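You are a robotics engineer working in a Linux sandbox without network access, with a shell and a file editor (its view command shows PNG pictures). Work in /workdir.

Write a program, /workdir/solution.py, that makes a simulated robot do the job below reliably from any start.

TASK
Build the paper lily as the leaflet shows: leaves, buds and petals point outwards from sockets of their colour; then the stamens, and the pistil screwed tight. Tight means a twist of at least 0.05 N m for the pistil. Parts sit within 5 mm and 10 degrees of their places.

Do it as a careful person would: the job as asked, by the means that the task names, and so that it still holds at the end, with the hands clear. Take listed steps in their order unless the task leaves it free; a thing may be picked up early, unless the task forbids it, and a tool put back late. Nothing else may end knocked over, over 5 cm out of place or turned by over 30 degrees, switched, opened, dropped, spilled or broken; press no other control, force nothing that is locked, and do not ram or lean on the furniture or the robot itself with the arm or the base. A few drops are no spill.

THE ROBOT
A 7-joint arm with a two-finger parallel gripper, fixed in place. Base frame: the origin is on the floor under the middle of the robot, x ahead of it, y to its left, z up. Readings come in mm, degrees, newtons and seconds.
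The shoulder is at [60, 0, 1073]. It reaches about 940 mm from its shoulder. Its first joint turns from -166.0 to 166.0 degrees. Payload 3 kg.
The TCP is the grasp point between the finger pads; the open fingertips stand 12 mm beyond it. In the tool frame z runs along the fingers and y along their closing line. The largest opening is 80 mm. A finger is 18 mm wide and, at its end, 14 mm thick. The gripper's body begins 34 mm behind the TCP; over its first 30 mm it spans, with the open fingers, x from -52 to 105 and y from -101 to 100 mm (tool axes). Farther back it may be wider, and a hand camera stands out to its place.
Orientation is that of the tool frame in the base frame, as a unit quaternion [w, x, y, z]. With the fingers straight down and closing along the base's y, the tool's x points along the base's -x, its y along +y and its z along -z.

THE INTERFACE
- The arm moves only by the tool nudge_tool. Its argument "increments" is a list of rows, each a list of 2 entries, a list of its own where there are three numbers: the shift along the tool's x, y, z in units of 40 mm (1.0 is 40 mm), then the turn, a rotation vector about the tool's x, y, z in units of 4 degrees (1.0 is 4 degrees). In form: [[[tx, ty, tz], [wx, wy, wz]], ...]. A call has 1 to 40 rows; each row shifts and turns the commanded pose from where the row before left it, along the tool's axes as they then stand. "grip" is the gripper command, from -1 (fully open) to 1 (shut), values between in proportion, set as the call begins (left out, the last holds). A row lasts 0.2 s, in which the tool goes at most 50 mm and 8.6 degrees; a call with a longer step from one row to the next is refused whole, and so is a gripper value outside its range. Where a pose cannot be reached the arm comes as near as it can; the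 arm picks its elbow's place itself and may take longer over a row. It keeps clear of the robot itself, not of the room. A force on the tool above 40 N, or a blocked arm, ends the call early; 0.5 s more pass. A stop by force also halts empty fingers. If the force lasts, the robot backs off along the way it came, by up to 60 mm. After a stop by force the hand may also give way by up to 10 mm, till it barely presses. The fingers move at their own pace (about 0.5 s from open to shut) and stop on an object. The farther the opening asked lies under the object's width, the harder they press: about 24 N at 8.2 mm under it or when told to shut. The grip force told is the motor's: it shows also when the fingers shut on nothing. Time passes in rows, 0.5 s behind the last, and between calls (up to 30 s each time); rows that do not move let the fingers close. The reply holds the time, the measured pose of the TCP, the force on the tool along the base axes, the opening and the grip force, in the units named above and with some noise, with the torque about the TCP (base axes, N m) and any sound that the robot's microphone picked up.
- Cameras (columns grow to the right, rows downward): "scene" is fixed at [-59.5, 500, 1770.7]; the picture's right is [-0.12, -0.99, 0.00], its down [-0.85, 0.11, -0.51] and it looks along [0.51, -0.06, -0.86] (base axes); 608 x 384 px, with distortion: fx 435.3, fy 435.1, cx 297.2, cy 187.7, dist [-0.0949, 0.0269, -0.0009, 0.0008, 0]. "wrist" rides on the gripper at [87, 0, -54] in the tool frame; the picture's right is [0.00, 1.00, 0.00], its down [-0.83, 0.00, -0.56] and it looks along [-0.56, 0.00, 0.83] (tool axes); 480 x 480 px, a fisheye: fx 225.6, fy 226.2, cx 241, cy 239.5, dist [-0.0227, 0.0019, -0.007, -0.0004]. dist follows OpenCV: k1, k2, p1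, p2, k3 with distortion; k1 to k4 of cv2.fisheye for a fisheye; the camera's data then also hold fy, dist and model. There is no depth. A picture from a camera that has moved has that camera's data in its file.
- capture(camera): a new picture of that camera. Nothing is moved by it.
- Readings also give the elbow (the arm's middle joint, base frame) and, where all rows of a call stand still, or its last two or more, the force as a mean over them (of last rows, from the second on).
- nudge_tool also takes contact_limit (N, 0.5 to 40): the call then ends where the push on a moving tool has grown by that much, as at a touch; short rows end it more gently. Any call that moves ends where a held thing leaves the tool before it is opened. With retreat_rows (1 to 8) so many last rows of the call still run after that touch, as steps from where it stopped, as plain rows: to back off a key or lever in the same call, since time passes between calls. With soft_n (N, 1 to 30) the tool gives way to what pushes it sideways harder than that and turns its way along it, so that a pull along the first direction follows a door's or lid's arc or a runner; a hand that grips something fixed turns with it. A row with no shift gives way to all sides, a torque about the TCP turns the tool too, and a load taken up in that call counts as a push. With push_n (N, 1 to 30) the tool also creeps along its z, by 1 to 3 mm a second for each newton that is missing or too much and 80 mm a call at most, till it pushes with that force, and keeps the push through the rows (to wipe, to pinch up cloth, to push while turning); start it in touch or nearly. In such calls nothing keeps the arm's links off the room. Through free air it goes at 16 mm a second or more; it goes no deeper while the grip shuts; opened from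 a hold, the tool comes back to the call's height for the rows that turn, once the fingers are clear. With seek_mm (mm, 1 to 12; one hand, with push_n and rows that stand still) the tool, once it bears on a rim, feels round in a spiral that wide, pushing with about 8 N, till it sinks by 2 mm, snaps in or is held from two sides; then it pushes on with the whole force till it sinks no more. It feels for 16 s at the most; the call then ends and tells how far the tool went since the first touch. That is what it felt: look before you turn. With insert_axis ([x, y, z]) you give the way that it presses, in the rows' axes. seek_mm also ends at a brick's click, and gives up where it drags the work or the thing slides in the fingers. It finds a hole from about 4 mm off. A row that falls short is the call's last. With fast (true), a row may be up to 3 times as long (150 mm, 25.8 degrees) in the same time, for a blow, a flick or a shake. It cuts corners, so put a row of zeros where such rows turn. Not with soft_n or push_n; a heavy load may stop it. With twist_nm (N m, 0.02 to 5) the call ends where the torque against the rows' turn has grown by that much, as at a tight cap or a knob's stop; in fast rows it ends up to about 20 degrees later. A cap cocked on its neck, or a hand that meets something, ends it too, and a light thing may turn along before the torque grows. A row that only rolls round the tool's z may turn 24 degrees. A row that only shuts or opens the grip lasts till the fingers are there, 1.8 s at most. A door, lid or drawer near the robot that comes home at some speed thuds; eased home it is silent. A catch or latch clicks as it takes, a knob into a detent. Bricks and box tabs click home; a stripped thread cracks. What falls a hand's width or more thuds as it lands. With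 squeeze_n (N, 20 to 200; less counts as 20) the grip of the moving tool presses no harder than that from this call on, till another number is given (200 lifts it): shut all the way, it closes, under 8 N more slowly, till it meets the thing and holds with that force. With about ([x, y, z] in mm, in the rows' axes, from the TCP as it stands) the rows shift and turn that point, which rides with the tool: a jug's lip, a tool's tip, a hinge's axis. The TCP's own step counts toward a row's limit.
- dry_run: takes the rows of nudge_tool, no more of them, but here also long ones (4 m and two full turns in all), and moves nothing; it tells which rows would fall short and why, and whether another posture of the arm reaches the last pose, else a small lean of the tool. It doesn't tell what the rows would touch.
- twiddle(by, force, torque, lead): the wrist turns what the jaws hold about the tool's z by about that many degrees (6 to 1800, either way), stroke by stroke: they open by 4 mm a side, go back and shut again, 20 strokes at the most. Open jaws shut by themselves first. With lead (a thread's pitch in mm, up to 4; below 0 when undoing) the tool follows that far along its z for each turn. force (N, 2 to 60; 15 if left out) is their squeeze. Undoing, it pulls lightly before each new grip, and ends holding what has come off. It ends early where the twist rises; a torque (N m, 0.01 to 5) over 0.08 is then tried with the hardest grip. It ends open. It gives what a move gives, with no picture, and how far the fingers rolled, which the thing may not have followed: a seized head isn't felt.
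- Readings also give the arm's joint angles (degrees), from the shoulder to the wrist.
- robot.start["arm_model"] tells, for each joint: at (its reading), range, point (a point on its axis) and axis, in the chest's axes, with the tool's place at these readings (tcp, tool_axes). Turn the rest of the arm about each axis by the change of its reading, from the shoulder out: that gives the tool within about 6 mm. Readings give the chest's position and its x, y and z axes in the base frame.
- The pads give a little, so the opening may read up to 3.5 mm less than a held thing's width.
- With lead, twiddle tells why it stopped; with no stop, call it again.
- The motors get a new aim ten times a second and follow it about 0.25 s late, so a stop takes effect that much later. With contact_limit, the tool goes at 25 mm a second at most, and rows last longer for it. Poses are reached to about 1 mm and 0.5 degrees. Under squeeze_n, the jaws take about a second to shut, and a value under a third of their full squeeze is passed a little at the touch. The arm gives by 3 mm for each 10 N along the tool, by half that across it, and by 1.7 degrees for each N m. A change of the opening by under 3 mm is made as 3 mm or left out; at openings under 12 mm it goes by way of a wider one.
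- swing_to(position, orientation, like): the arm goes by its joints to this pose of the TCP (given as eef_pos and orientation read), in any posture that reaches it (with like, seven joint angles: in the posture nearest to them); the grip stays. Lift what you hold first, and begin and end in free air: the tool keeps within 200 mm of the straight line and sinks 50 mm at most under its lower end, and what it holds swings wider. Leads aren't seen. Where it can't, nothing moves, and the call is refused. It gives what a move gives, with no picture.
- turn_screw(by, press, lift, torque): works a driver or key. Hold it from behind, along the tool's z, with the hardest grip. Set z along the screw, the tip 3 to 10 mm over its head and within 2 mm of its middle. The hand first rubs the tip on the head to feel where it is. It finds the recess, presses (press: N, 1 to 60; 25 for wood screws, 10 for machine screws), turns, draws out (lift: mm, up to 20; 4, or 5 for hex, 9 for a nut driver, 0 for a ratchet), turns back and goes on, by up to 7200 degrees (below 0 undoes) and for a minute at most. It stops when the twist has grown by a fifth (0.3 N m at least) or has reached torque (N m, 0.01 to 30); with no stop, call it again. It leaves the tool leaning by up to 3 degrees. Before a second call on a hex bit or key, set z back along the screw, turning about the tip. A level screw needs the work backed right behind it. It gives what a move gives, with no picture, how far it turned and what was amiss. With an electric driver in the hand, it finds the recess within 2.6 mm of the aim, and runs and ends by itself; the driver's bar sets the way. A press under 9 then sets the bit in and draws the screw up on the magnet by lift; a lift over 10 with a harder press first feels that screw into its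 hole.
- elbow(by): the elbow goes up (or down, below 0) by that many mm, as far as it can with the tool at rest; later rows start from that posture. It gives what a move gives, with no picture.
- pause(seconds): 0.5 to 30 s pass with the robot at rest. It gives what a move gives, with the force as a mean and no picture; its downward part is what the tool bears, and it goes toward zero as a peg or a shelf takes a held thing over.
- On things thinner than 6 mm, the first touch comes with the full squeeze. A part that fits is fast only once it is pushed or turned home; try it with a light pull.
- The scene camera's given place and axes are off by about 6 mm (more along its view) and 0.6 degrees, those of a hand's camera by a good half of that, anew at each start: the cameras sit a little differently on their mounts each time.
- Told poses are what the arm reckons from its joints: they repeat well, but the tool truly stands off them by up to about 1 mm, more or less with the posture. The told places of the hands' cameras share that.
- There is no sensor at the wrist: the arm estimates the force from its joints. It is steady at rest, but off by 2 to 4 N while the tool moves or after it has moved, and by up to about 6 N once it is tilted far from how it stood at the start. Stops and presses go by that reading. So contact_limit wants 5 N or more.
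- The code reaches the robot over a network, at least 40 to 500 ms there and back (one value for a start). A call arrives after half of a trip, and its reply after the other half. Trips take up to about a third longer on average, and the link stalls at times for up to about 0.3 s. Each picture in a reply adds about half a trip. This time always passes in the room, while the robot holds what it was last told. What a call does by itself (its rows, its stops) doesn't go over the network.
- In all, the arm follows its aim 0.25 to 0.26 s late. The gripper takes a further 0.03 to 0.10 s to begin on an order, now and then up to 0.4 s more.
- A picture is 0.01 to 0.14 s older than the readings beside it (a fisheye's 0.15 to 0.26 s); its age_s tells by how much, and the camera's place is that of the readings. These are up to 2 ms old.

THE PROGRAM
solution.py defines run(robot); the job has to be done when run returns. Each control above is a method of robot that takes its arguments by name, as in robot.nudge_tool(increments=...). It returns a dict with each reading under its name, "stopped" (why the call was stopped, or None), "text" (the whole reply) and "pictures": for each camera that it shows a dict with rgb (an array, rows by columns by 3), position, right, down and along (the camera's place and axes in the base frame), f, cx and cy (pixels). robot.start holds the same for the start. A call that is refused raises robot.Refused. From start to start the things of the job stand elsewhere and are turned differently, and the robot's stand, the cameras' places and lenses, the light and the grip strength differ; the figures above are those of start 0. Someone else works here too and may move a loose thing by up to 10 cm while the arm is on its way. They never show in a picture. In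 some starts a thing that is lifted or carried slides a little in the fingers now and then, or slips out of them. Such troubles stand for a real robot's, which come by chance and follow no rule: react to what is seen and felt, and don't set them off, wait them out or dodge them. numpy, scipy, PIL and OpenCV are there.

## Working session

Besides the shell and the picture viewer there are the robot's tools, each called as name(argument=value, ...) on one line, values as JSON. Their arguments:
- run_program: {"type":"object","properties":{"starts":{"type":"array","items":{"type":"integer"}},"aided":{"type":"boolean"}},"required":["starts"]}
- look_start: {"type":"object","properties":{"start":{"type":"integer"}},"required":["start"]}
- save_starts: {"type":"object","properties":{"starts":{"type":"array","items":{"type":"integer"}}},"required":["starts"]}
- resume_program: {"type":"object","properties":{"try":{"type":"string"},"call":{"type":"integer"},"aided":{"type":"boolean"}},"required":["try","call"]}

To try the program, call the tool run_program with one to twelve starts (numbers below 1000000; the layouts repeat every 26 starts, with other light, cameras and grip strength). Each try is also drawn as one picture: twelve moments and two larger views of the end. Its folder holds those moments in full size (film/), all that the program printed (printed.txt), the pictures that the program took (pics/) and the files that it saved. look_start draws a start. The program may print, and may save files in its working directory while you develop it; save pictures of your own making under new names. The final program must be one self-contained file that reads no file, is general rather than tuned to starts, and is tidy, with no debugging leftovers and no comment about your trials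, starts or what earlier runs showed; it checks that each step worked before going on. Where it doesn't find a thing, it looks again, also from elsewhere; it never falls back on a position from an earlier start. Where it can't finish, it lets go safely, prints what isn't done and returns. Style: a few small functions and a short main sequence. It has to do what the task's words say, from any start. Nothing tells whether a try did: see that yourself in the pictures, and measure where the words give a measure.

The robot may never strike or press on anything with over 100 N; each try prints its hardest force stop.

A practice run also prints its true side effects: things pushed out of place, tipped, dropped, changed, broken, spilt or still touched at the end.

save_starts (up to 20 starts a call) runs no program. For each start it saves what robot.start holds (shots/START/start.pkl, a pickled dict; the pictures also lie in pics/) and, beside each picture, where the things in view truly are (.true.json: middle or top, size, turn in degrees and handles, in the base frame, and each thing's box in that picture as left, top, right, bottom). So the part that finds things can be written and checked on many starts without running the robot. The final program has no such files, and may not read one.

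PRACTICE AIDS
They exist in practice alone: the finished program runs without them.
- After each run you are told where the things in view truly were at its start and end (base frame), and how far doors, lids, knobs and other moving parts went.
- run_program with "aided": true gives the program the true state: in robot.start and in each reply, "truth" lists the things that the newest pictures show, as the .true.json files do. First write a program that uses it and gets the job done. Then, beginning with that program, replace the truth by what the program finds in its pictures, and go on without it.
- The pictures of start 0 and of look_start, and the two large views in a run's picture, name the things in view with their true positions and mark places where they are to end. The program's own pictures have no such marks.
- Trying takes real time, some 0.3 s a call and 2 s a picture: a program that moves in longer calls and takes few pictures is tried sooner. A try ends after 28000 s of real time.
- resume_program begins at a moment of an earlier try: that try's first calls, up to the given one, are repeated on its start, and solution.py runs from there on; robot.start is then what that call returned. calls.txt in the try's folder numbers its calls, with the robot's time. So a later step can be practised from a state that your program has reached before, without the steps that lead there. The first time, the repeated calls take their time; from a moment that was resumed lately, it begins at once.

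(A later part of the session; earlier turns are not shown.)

```bash
cd /workdir && L=runs/020_start9/log.txt; grep "aim_at holder\|insert ->\|TROUB" $L | sed -n 4,24p | cut -c1-100; F=$(grep "aim_at holder" $L | sed -n '1p;2p;5p;6p' | awk '{printf "%s.-1 ", $2}'); S=260 P=90 ./py dev/show.py 020_start9 $F
```

```text
c186      f39 aim_at holder v 39 q 0.00 d 0.0 0.0 0.0 0.0 0.0 0.0
c191      f42 aim_at holder v 39 40 q 0.00 d 0.0 0.0 0.0 0.0 0.0 0.0
c197    insert -> off 0.6 0.1 0.7 0.4 0.1 0.3
c226      f52 aim_at holder v 46 q 0.00 d 0.0 0.0 0.0 0.0 0.0 0.0
c229      f55 aim_at holder v 46 47 q 0.00 d 0.0 0.0 0.0 0.0 0.0 0.0
c244    insert -> off 1.2 -2.1 1.0 -0.2 -0.1 -0.2
c272      f69 aim_at holder v 55 q 0.00 d 0.0 0.0 0.0 0.0 0.0 0.0
c275      f72 aim_at holder v 55 56 q 0.00 d 0.0 0.0 0.0 0.0 0.0 0.0
c337      TROUBLE the leaf does not go in
c370      f104 aim_at holder v 73 q 0.00 d 0.0 0.0 0.0 0.0 0.0 0.0
c373      f107 aim_at holder v 73 74 q 0.00 d 0.0 0.0 0.0 0.0 0.0 0.0
c440      TROUBLE the leaf does not go in
c473      f139 aim_at holder v 91 q 0.33 d 0.1 -2.8 -0.1 0.0 0.0 0.1
c476      f142 aim_at holder v 91 92 q 0.27 d 0.1 -2.9 -0.1 -0.0 -0.0 0.1
c491    insert -> off -1.2 1.6 0.8 -0.0 -0.1 -0.1
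c519      f156 aim_at holder v 100 q 0.00 d 0.0 0.0 0.0 0.0 0.0 0.0
c523      f159 aim_at holder v 100 101 q 0.00 d 0.0 0.0 0.0 0.0 0.0 0.0
c562    insert -> off 0.1 -2.9 1.3 -0.2 0.0 0.4
c591      f181 aim_at holder v 113 q 0.00 d 0.0 0.0 0.0 0.0 0.0 0.0
c596      f184 aim_at holder v 113 114 q 0.00 d 0.0 0.0 0.0 0.0 0.0 0.0
c635    insert -> off -0.0 -2.9 0.5 0.2 0.4 -0.2
```

View /workdir/tmp/a.png

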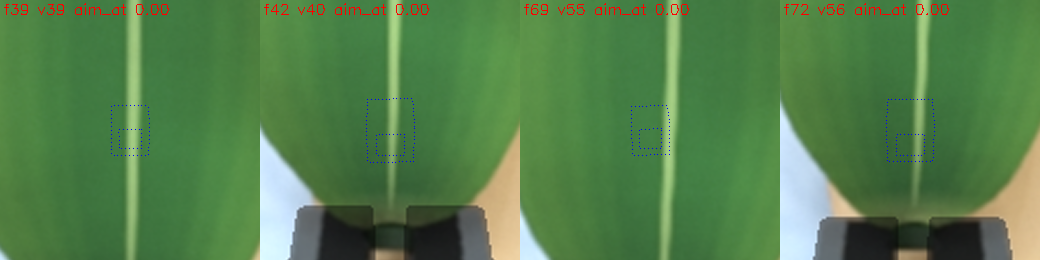

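```bash
cd /workdir && ls && wc -l src/*.py dev/*.py && cat mk && cat src/p0_head.py src/p1_shapes.py
```

```text
__pycache__
data
dev
mk
pics
py
runs
shots
solution.py
src
start0
tmp
    88 src/p0_head.py
   186 src/p1_shapes.py
   348 src/p2_vision.py
   143 src/p3_arm.py
   177 src/p4_plan.py
    65 src/p5_scene.py
   311 src/p6_job.py
    81 dev/base.py
    16 dev/c1.py
    70 dev/cam.py
     7 dev/data.py
    36 dev/e1.py
    26 dev/e2.py
    24 dev/e3.py
    26 dev/e4.py
    17 dev/e5.py
    24 dev/e6.py
    17 dev/e7.py
    30 dev/e8.py
    15 dev/e9.py
    99 dev/fit.py
    26 dev/lib.py
    14 dev/mont.py
    26 dev/show.py
    74 dev/tail.py
    11 dev/tfind.py
    30 dev/tplan.py
    41 dev/xbase.py
  2028 total
#!/bin/bash
cd /workdir; cat src/p*.py > solution.py; [ "$1" = final ] || cat dev/tail.py $1 >> solution.py; python3 -m py_compile solution.py && wc -l solution.py
"""Builds the paper lily. Lengths are in mm, angles in degrees, poses are 4 x 4 matrices."""
from copy import copy
from dataclasses import dataclass, field
from functools import cached_property, lru_cache
from itertools import product

import cv2
import numpy as np
from scipy import ndimage
from scipy.spatial import ConvexHull, cKDTree
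from scipy.spatial.transform import Rotation

TABLE = 740.0
SHOULDER = np.array([60.0, 0.0, 1073.0])
X, Y, Z = np.eye(3)


class Trouble(Exception):
    """A step did not work out; the caller looks again and retries."""


# ---------------------------------------------------------------- poses

def unit(vector):
    return np.asarray(vector, float) / np.linalg.norm(vector)


def shift(*offset):
    pose = np.eye(4)
    pose[:3, 3] = np.hstack(offset)
    return pose


def turn(axis, angle):
    pose = np.eye(4)
    pose[:3, :3] = cv2.Rodrigues(np.radians(angle) * np.asarray(axis, float))[0]
    return pose


def apply(pose, points):
    return np.asarray(points) @ pose[:3, :3].T + pose[:3, 3]


def inverse(pose):
    return np.linalg.inv(pose)


def placed(pose, position):
    """The orientation of a pose at another position."""
    return shift(np.asarray(position) - pose[:3, 3]) @ pose


def twisted(pose, twist):
    """A pose shifted by twist[:3] and turned about its own origin by twist[3:]."""
    return placed(turn(twist[3:], 1) @ pose, pose[:3, 3] + twist[:3])


def difference(pose, other):
    """The twist that takes a pose to another."""
    rotation = Rotation.from_matrix(other[:3, :3] @ pose[:3, :3].T)
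    return np.r_[other[:3, 3] - pose[:3, 3], rotation.as_rotvec(degrees=True)]


def apart(pose, other):
    """Distance and angle between two poses."""
    return np.linalg.norm(difference(pose, other).reshape(2, 3), axis=1)


def tilt(pose):
    return np.degrees(np.arccos(np.clip(pose[2, 2], -1, 1)))


def azimuth(vector):
    return np.degrees(np.arctan2(vector[1], vector[0]))


def heading(angle):
    return turn(Z, angle)[:3, 0]


def radius(position):
    return np.linalg.norm((position - SHOULDER)[..., :2], axis=-1)


def downward(camera_side, lean=0.0):
    """A tool that points down, leaning its fingers towards the camera's side."""
    return turn(Z, camera_side) @ turn(Y, -lean) @ turn(X, 180)



# ---------------------------------------------------------------- shapes

def box(low, high):
    return np.array(list(product(*zip(low, high))), float)


def pillar(width, bottom, top):
    return box((-width / 2, -width / 2, bottom), (width / 2, width / 2, top))


def prism(outline, left, right):
    """A body with the given outline in x and z."""
    return np.array([(x, y, z) for x, z in outline for y in (left, right)], float)


def spindle(start, end, radii, stations=(0, 1), sides=12):
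    """A round body with the given radii at fractions of its length."""
    along = np.subtract(end, start)
    across = unit(np.cross(along, (0.1, 1, 0.01)))
    ring = np.array([turn(unit(along), 360 * side / sides)[:3, :3] @ across for side in range(sides)])
    return np.vstack([start + station * along + size * ring for station, size in np.broadcast(stations, radii)])


def drum(size, bottom, top, sides=16):
    return spindle(bottom * Z, top * Z, size, sides=sides)


def blade(root, length, slope, belly, widths, lifts):
    """The facets of a bent sheet that grows along x, with its rims lifted."""
    stations = [0, 6, 14, 25, 37, 50, 62, 74, 84, 93, 100]
    angles = np.radians(np.polyval(slope, (np.arange(101) + 0.5) / 100))
    ahead = np.outer(np.cos(angles), X) + np.outer(np.sin(angles), Z)
    spine = root + (np.cumsum(ahead, 0) - ahead)[stations] * length / 100
    sideways = np.outer([*widths, 0.3], Y)
    upwards = np.cross(ahead[stations], Y) * np.c_[[*lifts, 0]]
    section = ((-1, 1), (-0.5, belly), (0, 0), (0.5, belly), (1, 1))
    grid = np.stack([spine + side * sideways + lift * upwards for side, lift in section], 1)
    return [grid[i:i + 2, j:j + 2].reshape(4, 3) for i in range(10) for j in range(4)]


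class Shape:
    """A thing as groups of convex pieces with their colour, listed from the bottom up."""

    def __init__(self, name, *groups, grain=1.5):
        self.name, self.grain = name, grain
        self.colours = np.array([colour for colour, pieces in groups for _ in pieces])
        self.groups = np.array([index + 1 for index, (_, pieces) in enumerate(groups) for _ in pieces])
        self.pieces = [piece for _, pieces in groups for piece in pieces]
        self.corners = np.vstack(self.pieces)

    @cached_property
    def facets(self):
        """Triangles, their normals scaled by the area that they can show, and their colours."""
        triangles, shares, colours = [], [], []
        for piece, colour in zip(self.pieces, self.colours):
            faces = [[0, 1, 2], [1, 2, 3]] if len(piece) == 4 else ConvexHull(piece).simplices
            triangles += list(piece[faces])
            shares += [0.5 if len(piece) == 4 else 0.25] * len(faces)
            colours += [colour] * len(faces)
        a, b, c = np.swapaxes(triangles, 0, 1)
        return np.array(triangles), np.cross(b - a, c - a) * np.c_[shares], np.array(colours)

    @cached_property
    def probes(self):
        """A few points spread evenly over the surface, with their normals, scaled to a total of 1, and their colours."""
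        triangles, normals, colours = self.facets
        areas = np.linalg.norm(normals, axis=1)
        picks = np.searchsorted(np.cumsum(areas), np.linspace(0.002, 0.998, 200) * areas.sum())
        points = np.einsum("nk,nkd->nd", np.random.default_rng(0).dirichlet([1, 1, 1], 200), triangles[picks])
        return points, normals[picks] / areas[picks, None] / 200, colours[picks]

    @cached_property
    def skin(self):
        """Points all over the surface, for checking clearances."""
        points = []
        for a, b, c in self.facets[0]:
            steps = int(np.linalg.norm([b - a, c - a, c - b], axis=1).max() / self.grain) + 1
            i, j = np.triu_indices(steps + 1)
            points.append(a + np.outer(i / steps, b - a) + np.outer(1 - j / steps, c - a))
        points = np.vstack(points)
        return points[np.unique(np.round(points / self.grain), axis=0, return_index=True)[1]]

    @cached_property
    def middle(self):
        return self.probes[0].mean(0)


# Parts have their origin in the collar above the peg, x towards their tip and z up along the peg.
PEG = [pillar(5.9, -13.9, -3.1), pillar(8.6, -3.1, 3.1)]
LEAF = Shape("leaf", ("green", PEG + blade(
    (4.5, 0, 0.6), 106.9, (-46.7, 26.4, 11.6), 0.4, (4.3, 7.6, 10.4, 13.3, 15.0, 15.4, 14.0, 11.3, 7.9, 3.7),
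    (3.0, 4.8, 6.7, 7.3, 8.7, 9.6, 9.3, 5.8, 4.4, 2.6))))
PINK = Shape("pink petal", ("pink", PEG + blade(
    (2.3, 0, 0.7), 97.0, (-10.2, -28.6, 29.8), 0.3, (2.4, 8.3, 13.1, 17.7, 21.6, 22.9, 20.8, 17.1, 12.4, 6.5),
    (0.7, 1.5, 2.5, 3.1, 3.2, 5.2, 5.0, 3.3, 2.5, 1.3))))
RED = Shape("red petal", ("red", PEG + blade(
    (3.0, 0, 0.8), 96.3, (-60.6, 4.0, 34.5), 0.2, (4.0, 8.9, 14.1, 19.4, 24.3, 27.1, 25.1, 20.4, 15.1, 7.7),
    (1.1, 2.2, 3.8, 5.1, 5.6, 7.5, 8.3, 5.8, 4.0, 2.3))))
BUD = Shape(
    "bud", ("lime", [spindle((0.4, 0, 2), (8.2, 0, 9.5), 2.2), spindle((8.2, 0, 9.5), (31.2, 0, 16.5), 2.2)]),
    ("yellow", PEG + [spindle((31.2, 0, 16.5), (82.8, 0, 33), (1.2, 3.5, 6.5, 7.7, 8.9, 8.5, 7.9, 5.8, 4.0, 0.8),
                              (0, 0.06, 0.15, 0.28, 0.42, 0.56, 0.7, 0.82, 0.92, 1))]))
STAMENS = Shape("stamen ring", ("lime", [drum(7, 0, 12.7)]), ("orange", [
    apply(turn(Z, angle), spindle((21, -5.9, 49.7), (21, 5.9, 49.7), 2.1, sides=6)) for angle in range(0, 360, 60)]))
PISTIL = Shape("pistil", ("lime", [
    spindle(0 * Z, 18.9 * Z, (5.1, 5.1, 3), (0, 0.73, 1)), drum(3, 18.9, 50.2),
    spindle(50.2 * Z, 68.1 * Z, (3, 7.9, 7.9, 5.5), (0, 0.28, 0.88, 1))]))

# Where the parts end, in the frame of the stand, in the leaflet's order.
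SEATS = {shape: [turn(Z, angle) @ shift(offset, 0, height) for angle in angles] for shape, offset, height, angles in (
    (LEAF, 48, 36.6, (90, 210, 330)), (BUD, 48, 36.6, (30, 150)), (PINK, 21, 109.6, (90, 210, 330)),
    (RED, 18, 116.1, (30, 150, 270)), (STAMENS, 0, 113, (0,)), (PISTIL, 0, 128, (0,)))}

# The pitch with which a part lies on the table, the right way up.
RESTING = {LEAF: 17, PINK: 20, RED: 20, BUD: 27, STAMENS: 0, PISTIL: 0}
# How far above its seat a part meets the stud; pegs meet their socket's rim 11 mm above it.
LEADS = {STAMENS: 25, PISTIL: 10}


def sockets(shape, depth):
    return [apply(seat, pillar(11.3, -3.1 - depth, -3.1)) for seat in SEATS[shape]]


def holes(*shapes):
    return [apply(seat, pillar(6.8, -3.2, -3.1)) for shape in shapes for seat in SEATS[shape]]


STAND = Shape(
    "stand", ("stone", [drum(68, 0, 22, 48)]), ("green", sockets(LEAF, 11.5)), ("yellow", sockets(BUD, 11.5)),
    ("dark", holes(LEAF, BUD)), ("green", [drum(5.6, 22, 88), drum(28, 88, 94, 32), drum(7.5, 94, 113)]),
    ("pink", sockets(PINK, 12.5)), ("dark", holes(PINK)), ("crimson", sockets(RED, 19)), ("dark", holes(RED)),
    ("stone", [drum(2.7, 113, 138)]))
BOARD = Shape("board", ("wood", [box((-115, -105, 0), (115, 105, 10))]), grain=4)
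HOLDER = Shape("holder", ("wood", [pillar(11.3, -14.1, -3.1)]), ("dark", [pillar(6.8, -3.2, -3.1)]))
LEAFLET = Shape("leaflet", ("stone", [prism([(-96, 0), (96, 0), (0, 268)], -210, 210)]), grain=7)


@dataclass(eq=False)
class Thing:
    shape: Shape
    pose: np.ndarray
    barred: list = field(default_factory=list)  # the grips that have failed on it

    @property
    def middle(self):
        return apply(self.pose, self.shape.middle)

    @property
    def skin(self):
        return apply(self.pose, self.shape.skin)


def both_fingers(opening, *pieces):
    return [(piece + opening / 2 * Y) * (1, side, 1) for piece in pieces for side in (1, -1)]


PAD = np.array([(-9.3, -5.2), (9.3, -5.2), (9.3, 8.26), (5.4, 12.16), (-5.4, 12.16), (-9.3, 8.26)])


def pads(opening):
    """The black pads as the camera sees them, in the tool frame."""
    pad = np.vstack([prism(PAD, 0.84, 9), prism(PAD * 0.946 + (0, 0.19), 0, 0)])
    return Shape("pads", ("dark", both_fingers(opening, pad)))


def knuckles(opening):
    links = [((8, -5.2), (14.5, -5.2), (14, -18), (26, -18)), ((14, -18), (27, -18), (11, -24), (11, -35), (27, -35))]
    return both_fingers(opening, *(np.array([(x, y, z) for x in (-10, 10) for y, z in link]) for link in links))


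def screen(opening):
    """The parts of the hand that block the camera's view."""
    body = [prism([(21, -35.7), (28, -100)], y, y + 20) for y in range(-100, 100, 20)]
    return both_fingers(opening, prism(PAD, 0, 14)) + knuckles(opening) + body


def fingers(opening):
    return both_fingers(opening, box((-9, 0, -6), (9, 14, 12.2))) + knuckles(opening)


# The rest of the hand: body, connector, camera, the camera's bracket, flange and wrist.
PALM = [prism([(-21, -34.7), (21, -34.7), (28, -60), (-28, -60), (28, -100), (-28, -100)], -102, 102),
        box((-52, -17, -82), (-25, 17, -45)), prism([(100, -53), (116, -72), (93, -87), (77, -68)], -15, 15),
        prism([(25, -92), (80, -67), (88, -82), (25, -110)], -6, 6), drum(40, -115, -100, 8), drum(52, -270, -115, 8)]
```

```bash
cd /workdir && cat src/p2_vision.py src/p3_arm.py
```

```text
# ---------------------------------------------------------------- pictures

# Typical values of log(blue / green) and log(red / green) under white light.
HUES = {"table": [(0.11, -0.13), (0.0, -0.13)], "white": [(0, 0), (-0.08, 0.04)],
        "wood": [(-0.2, 0.05), (-0.22, 0.16), (-0.38, 0.2)], "yellow": [(-0.5, 0.03), (-0.7, 0.1)],
        "green": [(-0.55, -0.4), (-0.3, -0.3)], "lime": [(-0.38, -0.13), (-0.22, -0.12)],
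        "pink": [(0.11, 0.11), (0.18, 0.35), (0, 0.25)], "red": [(0.22, 0.7), (0, 0.6)],
        "orange": [(-0.42, 0.45), (-0.25, 0.35)]}
# How far each hue speaks for a colour.
COLOURS = {"table": {"table": 1}, "wood": {"wood": 1}, "stone": {"white": 1}, "crimson": {"red": 1},
           "orange": {"orange": 1, "pink": 0.8, "red": 0.6, "wood": 0.3}, "green": {"green": 1, "lime": 0.8}, "lime": {"lime": 1, "green": 0.9, "yellow": 0.4},
           "yellow": {"yellow": 1, "lime": 0.4}, "pink": {"pink": 1, "white": 0.5},
           "red": {"red": 1, "pink": 0.6, "white": 0.35}, "blush": {"pink": 1, "red": -2}}


@lru_cache
def palette(colour):
    """How much each chroma looks like a colour, as a table."""
    chromas = np.moveaxis(np.mgrid[-64:64, -64:64], 0, -1) / 50
    nearness = {name: sum(np.exp(-((chromas - hue) ** 2).sum(-1) / 0.007) for hue in hues)
                for name, hues in HUES.items()}
    likeness = sum(share * nearness[name] for name, share in COLOURS[colour].items()) / sum(nearness.values())
    return likeness.astype(np.float32)


def lookup(layer, pixels):
    flat = np.float32(pixels).reshape(-1, pixels.shape[-2], 2)
    return cv2.remap(layer, flat, None, cv2.INTER_LINEAR).reshape(pixels.shape[:-1] + layer.shape[2:])


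class Camera:
    """The fisheye on the wrist."""

    def __init__(self, picture, tool):
        self.focus, self.centre = np.array([[picture["f"], picture["fy"]], [picture["cx"], picture["cy"]]])
        self.lens = [*picture["dist"][::-1], 1]
        told = shift(picture["position"])
        told[:3, :3] = Rotation.from_matrix(np.c_[picture["right"], picture["down"], picture["along"]]).as_matrix()
        self.mount = inverse(tool) @ told
        white = np.median(picture["rgb"][420:460, 200:280], axis=(0, 1))  # the gripper's body
        self.gain = np.float32(white[1] / white)
        rows, columns = np.indices(picture["rgb"].shape[:2])
        self.open = np.float32(np.hypot(columns - self.centre[0], rows - self.centre[1]) < self.focus[0])

    def pixels(self, points):
        """Where points in the camera's frame show."""
        across = np.hypot(points[..., 0], points[..., 1]) + 1e-9
        angle = np.minimum(np.arctan2(across, points[..., 2]), 1.5)
        return points[..., :2] * (angle * np.polyval(self.lens, angle ** 2) / across)[..., None] * self.focus + self.centre

    def outline(self, shape, pose):
        """Points on the borders between a shape's colours: their places on it, normals and colours."""
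        pixels = self.pixels(apply(pose, shape.corners))
        fine = (pixels - pixels.min(0) + 4) * 3
        drawing = np.zeros(np.int32(fine.max(0)[::-1] + 13), np.uint8)
        sides, first = [], 0
        for index, piece in enumerate(shape.pieces):
            hull = first + cv2.convexHull(np.float32(fine[first:first + len(piece)]), returnPoints=False)[:, 0]
            cv2.fillConvexPoly(drawing, np.int32(fine[hull] * 16), int(shape.groups[index]), 8, 4)
            sides.append(np.c_[hull, np.roll(hull, -1), np.full(len(hull), index)])
            first += len(piece)
        starts, ends, owners = np.vstack(sides).T
        runs = fine[ends] - fine[starts]
        lengths = np.linalg.norm(runs, axis=1) + 1e-9
        marks = np.arange(1, lengths.sum(), 5)
        side = np.searchsorted(np.cumsum(lengths), marks)
        share = (1 - (np.cumsum(lengths)[side] - marks) / lengths[side])[:, None]
        normals = runs[side, ::-1] * (1, -1) / lengths[side, None]
        probes = np.int32(fine[starts[side]] + runs[side] * share + np.multiply.outer([-3, -1, 2, 6], normals) + 0.5)
        inside = drawing[probes[..., 1], probes[..., 0]] == shape.groups[owners[side]]
        keep = inside[0] & inside[1] & ~inside[2] & ~inside[3]
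        points = shape.corners[starts[side]] * (1 - share) + shape.corners[ends[side]] * share
        return points[keep], normals[keep], shape.colours[owners[side]][keep]


class View:
    """A picture with the pose of the tool that took it."""

    def __init__(self, camera, rgb, tool, opening):
        self.camera, self.tool, self.opening = camera, tool, opening
        image = rgb * camera.gain
        self.image = np.where(rgb > 250, np.maximum(image, image[..., 1:2]), image)
        logs = np.log(cv2.GaussianBlur(self.image, (0, 0), 0.7) + 12)
        self.chroma = np.uint8(np.clip((logs[..., [2, 0]] - logs[..., 1:2]) * 50 + 64.5, 0, 127))
        self.layers = {"dark": np.clip((160 - self.image.mean(-1)) / 120, 0, 1)}
        self.unexplained = camera.open.copy()

    @cached_property
    def visible(self):
        mask = self.camera.open.copy()
        self.blot(mask, screen(self.opening), self.tool)
        return mask

    def pose(self, mount=None):
        return self.tool @ (self.camera.mount if mount is None else mount)

    def pixels(self, points):
        return self.camera.pixels(apply(inverse(self.pose()), points))

    def blot(self, mask, pieces, pose):
        """Clears what these pieces cover in a mask."""
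        for piece in pieces:
            hull = cv2.convexHull(np.int32(self.pixels(apply(pose, piece)) + 0.5))
            cv2.fillConvexPoly(mask, hull, 0)
            cv2.polylines(mask, [hull], True, 0, 2)

    def behind(self, things):
        """This view without what some things cover."""
        view = copy(self)
        view.visible = self.visible.copy()
        for thing in things:
            view.blot(view.visible, thing.shape.pieces, thing.pose)
        return view

    def layer(self, colour):
        if colour not in self.layers:
            self.layers[colour] = palette(colour)[self.chroma[..., 0], self.chroma[..., 1]]
        return self.layers[colour]

    def edges(self, shape, pose, reach):
        """For points on a shape's outline, the edge within reach: points, normals, edge pixels and weights."""
        points, normals, colours = self.camera.outline(shape, pose)
        pixels = self.camera.pixels(apply(pose, points))
        seen = self.camera.open if shape.name == "pads" else self.visible
        keep = lookup(seen, np.r_[pixels, [[0, 0]]])[:-1] > 0.99
        points, normals, colours, pixels = points[keep], normals[keep], colours[keep], pixels[keep]
        if not len(points):
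            return points, normals, pixels, np.zeros(0)
        steps = np.arange(-reach - 2.5, reach + 2.6, 0.5)
        lines = pixels[:, None] + normals[:, None] * steps[:, None]
        image, likeness = lookup(self.image, lines), np.zeros(lines.shape[:2])
        for colour in set(colours):
            likeness[colours == colour] = lookup(self.layer(colour), lines[colours == colour])
        slope = np.linalg.norm(image[:, 6:-4] - image[:, 4:-6], axis=2)
        drop = np.clip((likeness[:, :-10] + likeness[:, 2:-8] - likeness[:, 8:-2] - likeness[:, 10:]) / 1.2, 0.02, 1)
        merit = slope * drop * np.exp(-0.5 * (steps[5:-5] / reach) ** 2)
        rows, best = np.arange(len(points)), merit.argmax(1)
        for _ in range(2):
            best = np.clip(best, 1, slope.shape[1] - 2)
            before, top, after = (slope[rows, best + step] for step in (-1, 0, 1))
            offset = steps[5:-5][best] + np.clip((before - after) / np.minimum(before - 2 * top + after, -1e-6) / 4, -1, 1)
            best = best + np.argmax([before, top, after], 0) - 1
        return points, normals, pixels + normals * offset[:, None], np.clip(merit.max(1) / 10, 0, 1)


# ---------------------------------------------------------------- fitting shapes to pictures

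def align(scene, doubt, reaches):
    """Finds the unknowns with which the outlines lie on the edges, and the share of outline that does.

    scene(unknowns) lists (view, shape, pose in the camera); doubt tells how far each unknown may be from 0.
    """
    unknowns = np.zeros(len(doubt))
    for reach in reaches:
        found = [view.edges(shape, pose, reach) for view, shape, pose in scene(unknowns)]
        sure = np.concatenate([weights for *_, weights in found])
        share = np.concatenate([np.full(len(weights), 25 / max(len(weights), 25)) for *_, weights in found])

        def misses(values):
            return np.concatenate([((view.camera.pixels(apply(pose, points)) - targets) * normals).sum(1)
                                   for (view, _, pose), (points, normals, targets, _) in zip(scene(values), found)])

        miss = misses(unknowns)
        slopes = np.transpose([misses(unknowns + step) - miss for step in np.diag(doubt) / 1000]) * 1000
        change, noise = np.zeros(len(doubt)), 0.25 * reach
        for _ in range(4):
            weighted = slopes.T * sure * share / (noise ** 2 + (miss + slopes @ change) ** 2)
            change = -np.linalg.solve(weighted @ slopes + np.eye(len(doubt)), weighted @ miss + unknowns / doubt)
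        unknowns = unknowns + change * doubt
    return unknowns, (sure / (1 + misses(unknowns) ** 4)).sum() / max(len(sure), 30)


def refine(shape, pose, views, doubt=(6, 10), reaches=(6, 4, 3, 2, 1.5), frame=np.eye(4)):
    """The pose near a given one that fits the views best, and how well it does."""
    def scene(twist):
        return [(view, shape, inverse(view.pose()) @ frame @ twisted(pose, twist)) for view in views]
    twist, quality = align(scene, np.repeat(doubt, 6 // len(doubt)), reaches)
    return twisted(pose, twist), quality


def calibrate(camera, views, stand=None):
    """Finds how the camera really sits, from the pads and, if given, from the stand."""
    mount = camera.mount

    def scene(unknowns):
        moved = twisted(mount, unknowns[:6])
        seen = [(view, pads(view.opening), inverse(moved)) for view in views[:3]]
        return seen + [(view, STAND, inverse(view.pose(moved)) @ twisted(stand.pose, unknowns[6:]))
                       for view in views if stand]
    reaches = (5, 3, 2, 1.5, 1.5) if stand else (16, 12, 8, 5, 3, 2, 1.5)
    unknowns, _ = align(scene, np.r_[4, 4, 4, 0.4, 0.4, 0.4, 4, 4, 1, 0.2, 0.2, 5], reaches)
    camera.mount = twisted(mount, unknowns[:6])
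    if stand:
        stand.pose = twisted(stand.pose, unknowns[6:])


def agreement(shape, poses, views):
    """For many poses, the share of a shape that shows in its own colours, less the share that does not."""
    points, normals, colours = shape.probes
    total = 0
    for view in views:
        local = inverse(view.pose()) @ poses
        spots = points @ local[:, :3, :3].transpose(0, 2, 1) + local[:, None, :3, 3]
        pixels = view.camera.pixels(spots)
        facing = abs(np.einsum("pnd,pd->pn", normals @ local[:, :3, :3].transpose(0, 2, 1), spots[:, 0]))
        area = facing / np.linalg.norm(spots[:, :1], axis=2) * lookup(view.visible, pixels)
        for colour in set(colours):
            own = colours == colour
            total += (area[:, own] * (2 * lookup(view.layer(colour), pixels[:, own]) - 0.8)).sum(1)
    return total / len(views)


# What gives each part away: a patch's place on it, colour and size, and the heights at which it may be.
MARKS = {RED: ((50, 0, 22), "crimson", 12, (12, 24, 40)), PINK: ((50, 0, 18), "blush", 12, (12, 24, 40)),
         LEAF: ((54, 0, 18), "green", 12, (12, 24, 40)), BUD: ((55, 0, 24), "yellow", 8, (9, 20, 32, 45)),
         PISTIL: ((0, 0, 60), "lime", 3, (8, 17, 60, 70)), STAMENS: ((0, 0, 9), "lime", 3, (9, 18))}


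def search(shape, spot, views):
    """The best pose of a part whose mark lies about a spot, in any attitude, and how well it fits."""
    random, from_mark = np.random.default_rng(0), shift(np.negative(MARKS[shape][0]))
    attitudes = list(product(range(0, 360, 15), (-15, 15), range(0, 360, 30)))
    poses = np.tile(shift(spot), (len(attitudes), 1, 1))
    poses[:, :3, :3] = Rotation.from_euler("ZYX", attitudes, degrees=True).as_matrix()
    poses = poses[np.argsort(-agreement(shape, poses @ from_mark, views))[:40]]
    for size in np.geomspace(1, 0.2, 9):
        trials = np.repeat(poses, 12, 0)
        noise = random.normal(size=(len(trials), 6)) * size * (np.arange(len(trials)) % 12 > 0)[:, None]
        trials[:, :3, :3] = Rotation.from_rotvec(noise[:, 3:] * 0.2).as_matrix() @ trials[:, :3, :3]
        trials[:, :3, 3] += noise[:, :3] * 4
        scores = agreement(shape, trials @ from_mark, views).reshape(-1, 12)
        poses = trials.reshape(-1, 12, 4, 4)[np.arange(len(scores)), scores.argmax(1)]
    starts = []
    for pose in poses[np.argsort(-scores.max(1))]:
        if len(starts) < 5 and all(apart(pose, other)[1] > 20 for other in starts):
            starts.append(pose)
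    if shape in (STAMENS, PISTIL):
        starts += [shift(spot) @ turn(Z, yaw) for yaw in (0, 20, 40)]
    poses, qualities = zip(*(refine(shape, pose @ from_mark, views, reaches=(4, 3, 2, 1.5)) for pose in starts))
    best = np.argmax(qualities + agreement(shape, np.array(poses), views))
    return poses[best], qualities[best]


# ---------------------------------------------------------------- the table from above

CELL = 4
FLOOR_PLAN = np.moveaxis(np.mgrid[-200:1150:CELL, -450:1100:CELL, 0:1][..., 0], 0, -1).astype(float)


def plan_view(views, height, *colours):
    """Maps of how much the views agree on each colour at a height above the table."""
    totals, weights = 0, 1e-12
    for view in views:
        points = apply(inverse(view.pose()), FLOOR_PLAN + (TABLE + height) * Z)
        pixels = view.camera.pixels(points)
        weight = lookup(view.visible, pixels) / (points ** 2).sum(-1) ** 1.5
        totals = totals + weight * [lookup(view.layer(colour) * view.unexplained, pixels) for colour in colours]
        weights = weights + weight
    return totals / weights


def footprint(points, margin):
    """The cells under the hull of some points, widened by a margin."""
    cells = np.zeros(FLOOR_PLAN.shape[:2], np.uint8)
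    cv2.fillConvexPoly(cells, cv2.convexHull(np.int32((points - FLOOR_PLAN[0, 0])[:, 1::-1] / CELL + 0.5)), 1)
    if margin < 0:
        return ndimage.distance_transform_edt(cells) * CELL > -margin
    return ndimage.distance_transform_edt(1 - cells) * CELL <= margin


def peak(values):
    return np.unravel_index(values.argmax(), values.shape)


def scan(shape, contrast, yaws):
    """The flat pose in which a shape's rim has most contrast inside and least outside."""
    best, centre = [], np.array([70, 70])
    for yaw in yaws:
        corners = apply(turn(Z, yaw), shape.corners) + FLOOR_PLAN[tuple(centre)]
        inner, body, outer = (1.0 * footprint(corners, margin)[:141, :141] for margin in (-16, 0, 16))
        scores = cv2.filter2D(contrast, -1, 2 * body - inner - outer, borderType=cv2.BORDER_CONSTANT)
        best.append((scores.max(), yaw, peak(scores)))
    _, yaw, cell = max(best)
    return shift(FLOOR_PLAN[cell] + TABLE * Z) @ turn(Z, yaw)


def nearest(views, spot, count=4):
    """The views that show a spot best."""
    def remoteness(view):
        hidden = 1 - lookup(view.visible, view.pixels(spot + box((-25, -25, 0), (25, 25, 0)))).mean()
        return np.linalg.norm(view.pose()[:3, 3] - spot) + 500 * hidden
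    return sorted(views, key=remoteness)[:count]


def find_furniture(views):
    """The table top as a map, the leaflet and the boards."""
    table, white = plan_view(views, 0, "table", "stone")
    labels, _ = ndimage.label(ndimage.binary_opening(table > 0.6, iterations=3))
    top = footprint(FLOOR_PLAN[labels == np.bincount(labels[labels > 0]).argmax()], 0)
    leaflet, boards = Thing(LEAFLET, scan(LEAFLET, (white - table) * top, range(0, 180, 3))), []
    table, wood = plan_view(views, 10, "table", "wood")
    for _ in range(2):
        pose = scan(BOARD, (wood - table) * top, range(0, 180, 3))
        boards.append(Thing(BOARD, refine(BOARD, pose, nearest(views, pose[:3, 3]), (4, 4, 0.1, 0.01, 0.01, 2))[0]))
        wood[footprint(boards[-1].skin, 0)] = 0
    return top, leaflet, boards


def find_stand(views, area):
    table, wood = plan_view(views, 22, "table", "wood")
    pose = scan(STAND, (1 - 2 * table - wood) * area, [0])
    close = nearest(views, pose[:3, 3])
    fits = [refine(STAND, pose @ turn(Z, yaw), close, (4, 4, 1, 0.1, 0.1, 15)) for yaw in range(0, 360, 30)]
    return max(fits, key=lambda fit: fit[1])


def find_holders(views, board):
    """The empty wooden sockets on a board, by their dark holes."""
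    dark = plan_view(views, 20, "dark")[0]
    contrast = (dark - ndimage.median_filter(dark, 7)) * footprint(board.skin, -14)
    peaks = (contrast == ndimage.maximum_filter(contrast, 7)) & (contrast > 0.22)
    fits = [refine(HOLDER, placed(board.pose, spot + (TABLE + 24.1) * Z), nearest(views, spot + TABLE * Z),
                   (3, 3, 0.5, 0.01, 0.01, 0.01), (3, 2, 1.5)) for spot in FLOOR_PLAN[peaks]]
    return [Thing(HOLDER, pose) for pose, quality in fits if quality > 0.24]


def find_parts(shape, count, views, area):
    """Up to so many loose parts of one shape within an area of the map."""
    _, colour, size, heights = MARKS[shape]
    votes = np.array([ndimage.gaussian_filter(plan_view(views, height, colour)[0] * area, size / CELL)
                      for height in heights])
    fits = []
    for _ in range(count + 4):
        level, *cell = peak(votes)
        if votes[level][tuple(cell)] < 0.08 or sum(quality > 0.75 for _, quality in fits) == count:
            break
        spot = FLOOR_PLAN[tuple(cell)] + (TABLE + heights[level]) * Z
        pose, quality = search(shape, spot, nearest(views, spot))
        votes[:, footprint(spot[None], 2 * size + 8)] = 0
        if quality > 0.3 and all(np.linalg.norm(apply(pose - other, shape.middle)) > 15 for other, _ in fits):
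            fits.append((pose, quality))
            votes[:, footprint(apply(pose, shape.corners), 8)] = 0
    parts = [Thing(shape, pose) for pose, _ in sorted(fits, key=lambda fit: -fit[1])[:count]]
    for view, part in product(views, parts):
        view.blot(view.unexplained, shape.pieces, part.pose)
    return parts

# ---------------------------------------------------------------- the arm

class Joints:
    """The arm's kinematics, to tell beforehand what it can reach and how it gets there."""

    def __init__(self, start):
        model, chest = start["arm_model"], np.array(start["chest position"])
        self.zero = np.array(model["at"])
        self.low, self.high = np.array(model["range"], float).T
        self.low[3] = 28  # the elbow never locks straight
        self.points = model["point"] + chest
        self.axes = np.array([unit(axis) for axis in model["axis"]])
        self.tool = shift(model["tcp"] + chest)
        self.tool[:3, :3] = np.transpose(model["tool_axes"])

    def forward(self, angles):
        """Tool poses, joint positions and joint axes for rows of joint angles."""
        poses = np.tile(np.eye(4), (len(angles), 1, 1))
        points, axes = [], []
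        for point, axis, angle in zip(self.points, self.axes, np.radians(angles - self.zero).T):
            points.append(poses[:, :3, :3] @ point + poses[:, :3, 3])
            axes.append(poses[:, :3, :3] @ axis)
            cross, angle = np.cross(np.eye(3), axis), angle[:, None, None]
            spin = np.eye(3) + np.sin(angle) * cross + (1 - np.cos(angle)) * cross @ cross
            poses[:, :3, :3] = poses[:, :3, :3] @ spin
            poses[:, :3, 3] = points[-1] - poses[:, :3, :3] @ point
        return poses @ self.tool, np.stack(points, 1), np.stack(axes, 1)

    def solve(self, goal, near=None, margin=2):
        """Joint angles for a tool pose, close to the given ones if any and a margin off their limits, or None."""
        if stretch(goal) > 720:
            return None
        side = azimuth(goal[:3, 3] - SHOULDER)
        seeds = [[side, 25, 0, 100, wrist, 60, roll] for wrist in (-50, 0, 50) for roll in (-170, -45, 80)]
        angles = np.array(seeds if near is None else [near], float)
        free = np.ones(angles.shape)
        for step in range(45):
            poses, points, axes = self.forward(angles)
            spin = Rotation.from_matrix(goal[:3, :3] @ poses[:, :3, :3].transpose(0, 2, 1))
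            error = np.hstack([(goal[:3, 3] - poses[:, :3, 3]) / 300, spin.as_rotvec()])[..., None]
            good = np.linalg.norm(error, axis=(1, 2)) < 0.003
            if good.any() and (step >= 20 or near is not None):
                angles = angles[good]
                return angles[np.argmin(abs(angles[:, 2]) + 0.3 * abs(angles[:, 4]) + 0.1 * abs(angles[:, 6] + 45))]
            slopes = np.concatenate([np.cross(axes, poses[:, None, :3, 3] - points) / 300, axes], 2) * free[..., None]
            back = slopes @ np.linalg.inv(slopes.transpose(0, 2, 1) @ slopes + 1e-3 * np.eye(6))
            relax = -np.radians(angles * np.eye(7)[2])[..., None] * (0.2 if step < 15 and near is None else 0)
            change = np.degrees(back @ (error - slopes.transpose(0, 2, 1) @ relax) + relax)[..., 0]
            wanted = angles + change / np.maximum(1, abs(change).max(1, keepdims=True) / 25)
            angles = np.clip(wanted, self.low + margin, self.high - margin)
            free = np.where(angles == wanted, 1, 0.2)
        return None


def stretch(tool):
    """The least distance from the shoulder to the wrist for a tool pose; the arm spans 719 mm."""
    shoulder = apply(inverse(tool), SHOULDER) + 210 * Z
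    return np.hypot(np.hypot(*shoulder[:2]) - 88, shoulder[2])


class Arm:
    """The robot's controls in terms of poses."""
    STILL = [[0, 0, 0], [0, 0, 0]]

    def __init__(self, robot):
        self.robot, self.reading = robot, robot.start
        self.joints = Joints(robot.start)
        self.camera = Camera(robot.start["pictures"]["wrist"], self.pose)
        self.aim = self.pose
        self.held = None  # a part, with its pose in the tool frame

    @property
    def pose(self):
        pose = shift(self.reading["eef_pos"])
        pose[:3, :3] = Rotation.from_quat(np.roll(self.reading["orientation"], -1)).as_matrix()
        return pose

    @property
    def angles(self):
        return np.array(self.reading["joint angles"])

    @property
    def opening(self):
        return self.reading["opening"]

    def call(self, control, **arguments):
        try:
            self.reading = getattr(self.robot, control)(**arguments)
        except self.robot.Refused as refusal:
            raise Trouble(str(refusal)) from None
        if self.reading["stopped"]:
            self.aim = self.pose
        return self.reading["stopped"]

    def glide(self, *goals, step=45.0, rest=0, **options):
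        """Moves the tool along straight lines. Returns why it stopped short, or None."""
        rows = []
        for start, goal in zip((self.aim, *goals), goals):
            twist, (distance, angle) = difference(start, goal), apart(start, goal)
            count = int(max(distance / step, angle / min(8, step))) + 1
            for row in range(count):
                axes = twisted(start, twist * row / count)[:3, :3]
                rows.append([(twist[:3] @ axes / count / 40).tolist(), (twist[3:] @ axes / count / 4).tolist()])
        rows += [self.STILL] * rest
        for first in range(0, len(rows), 40):
            stopped = self.call("nudge_tool", increments=rows[first:first + 40], **options)
            if stopped and "row's line" in stopped:
                self.aim = twisted(start, twist * (difference(start, self.pose)[:3] @ twist[:3]) / distance ** 2)
            if stopped:
                return stopped
        self.aim = goals[-1]
        return None

    def go(self, *goals, **options):
        """A glide through free air, which has to arrive."""
        if self.glide(*goals, **options):
            raise Trouble(self.reading["stopped"])

    def settle(self, goal, **options):
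        """Moves to a pose and takes out most of what the arm falls short by."""
        self.go(goal, step=10, rest=2, **options)
        for _ in range(2):
            error = difference(self.pose, goal)
            if apart(self.pose, goal).max() > 0.55:
                self.aim = twisted(goal, -0.75 * error)
                self.go(goal, rest=2, **options)

    def swing(self, goal, angles):
        orientation = np.roll(Rotation.from_matrix(goal[:3, :3]).as_quat(), 1)
        if self.call("swing_to", position=goal[:3, 3].tolist(), orientation=orientation.tolist(), like=angles.tolist()):
            raise Trouble(self.reading["stopped"])
        self.aim = goal

    def open(self, width):
        self.call("nudge_tool", increments=[self.STILL] * 2, grip=1 - min(width, 80) / 40)

    def shut(self, force):
        self.call("nudge_tool", increments=[self.STILL] * 2, grip=1, squeeze_n=force)

    def look(self):
        self.call("nudge_tool", increments=[self.STILL])
        return View(self.camera, self.robot.capture(camera="wrist")["pictures"]["wrist"]["rgb"], self.pose, self.opening)
```

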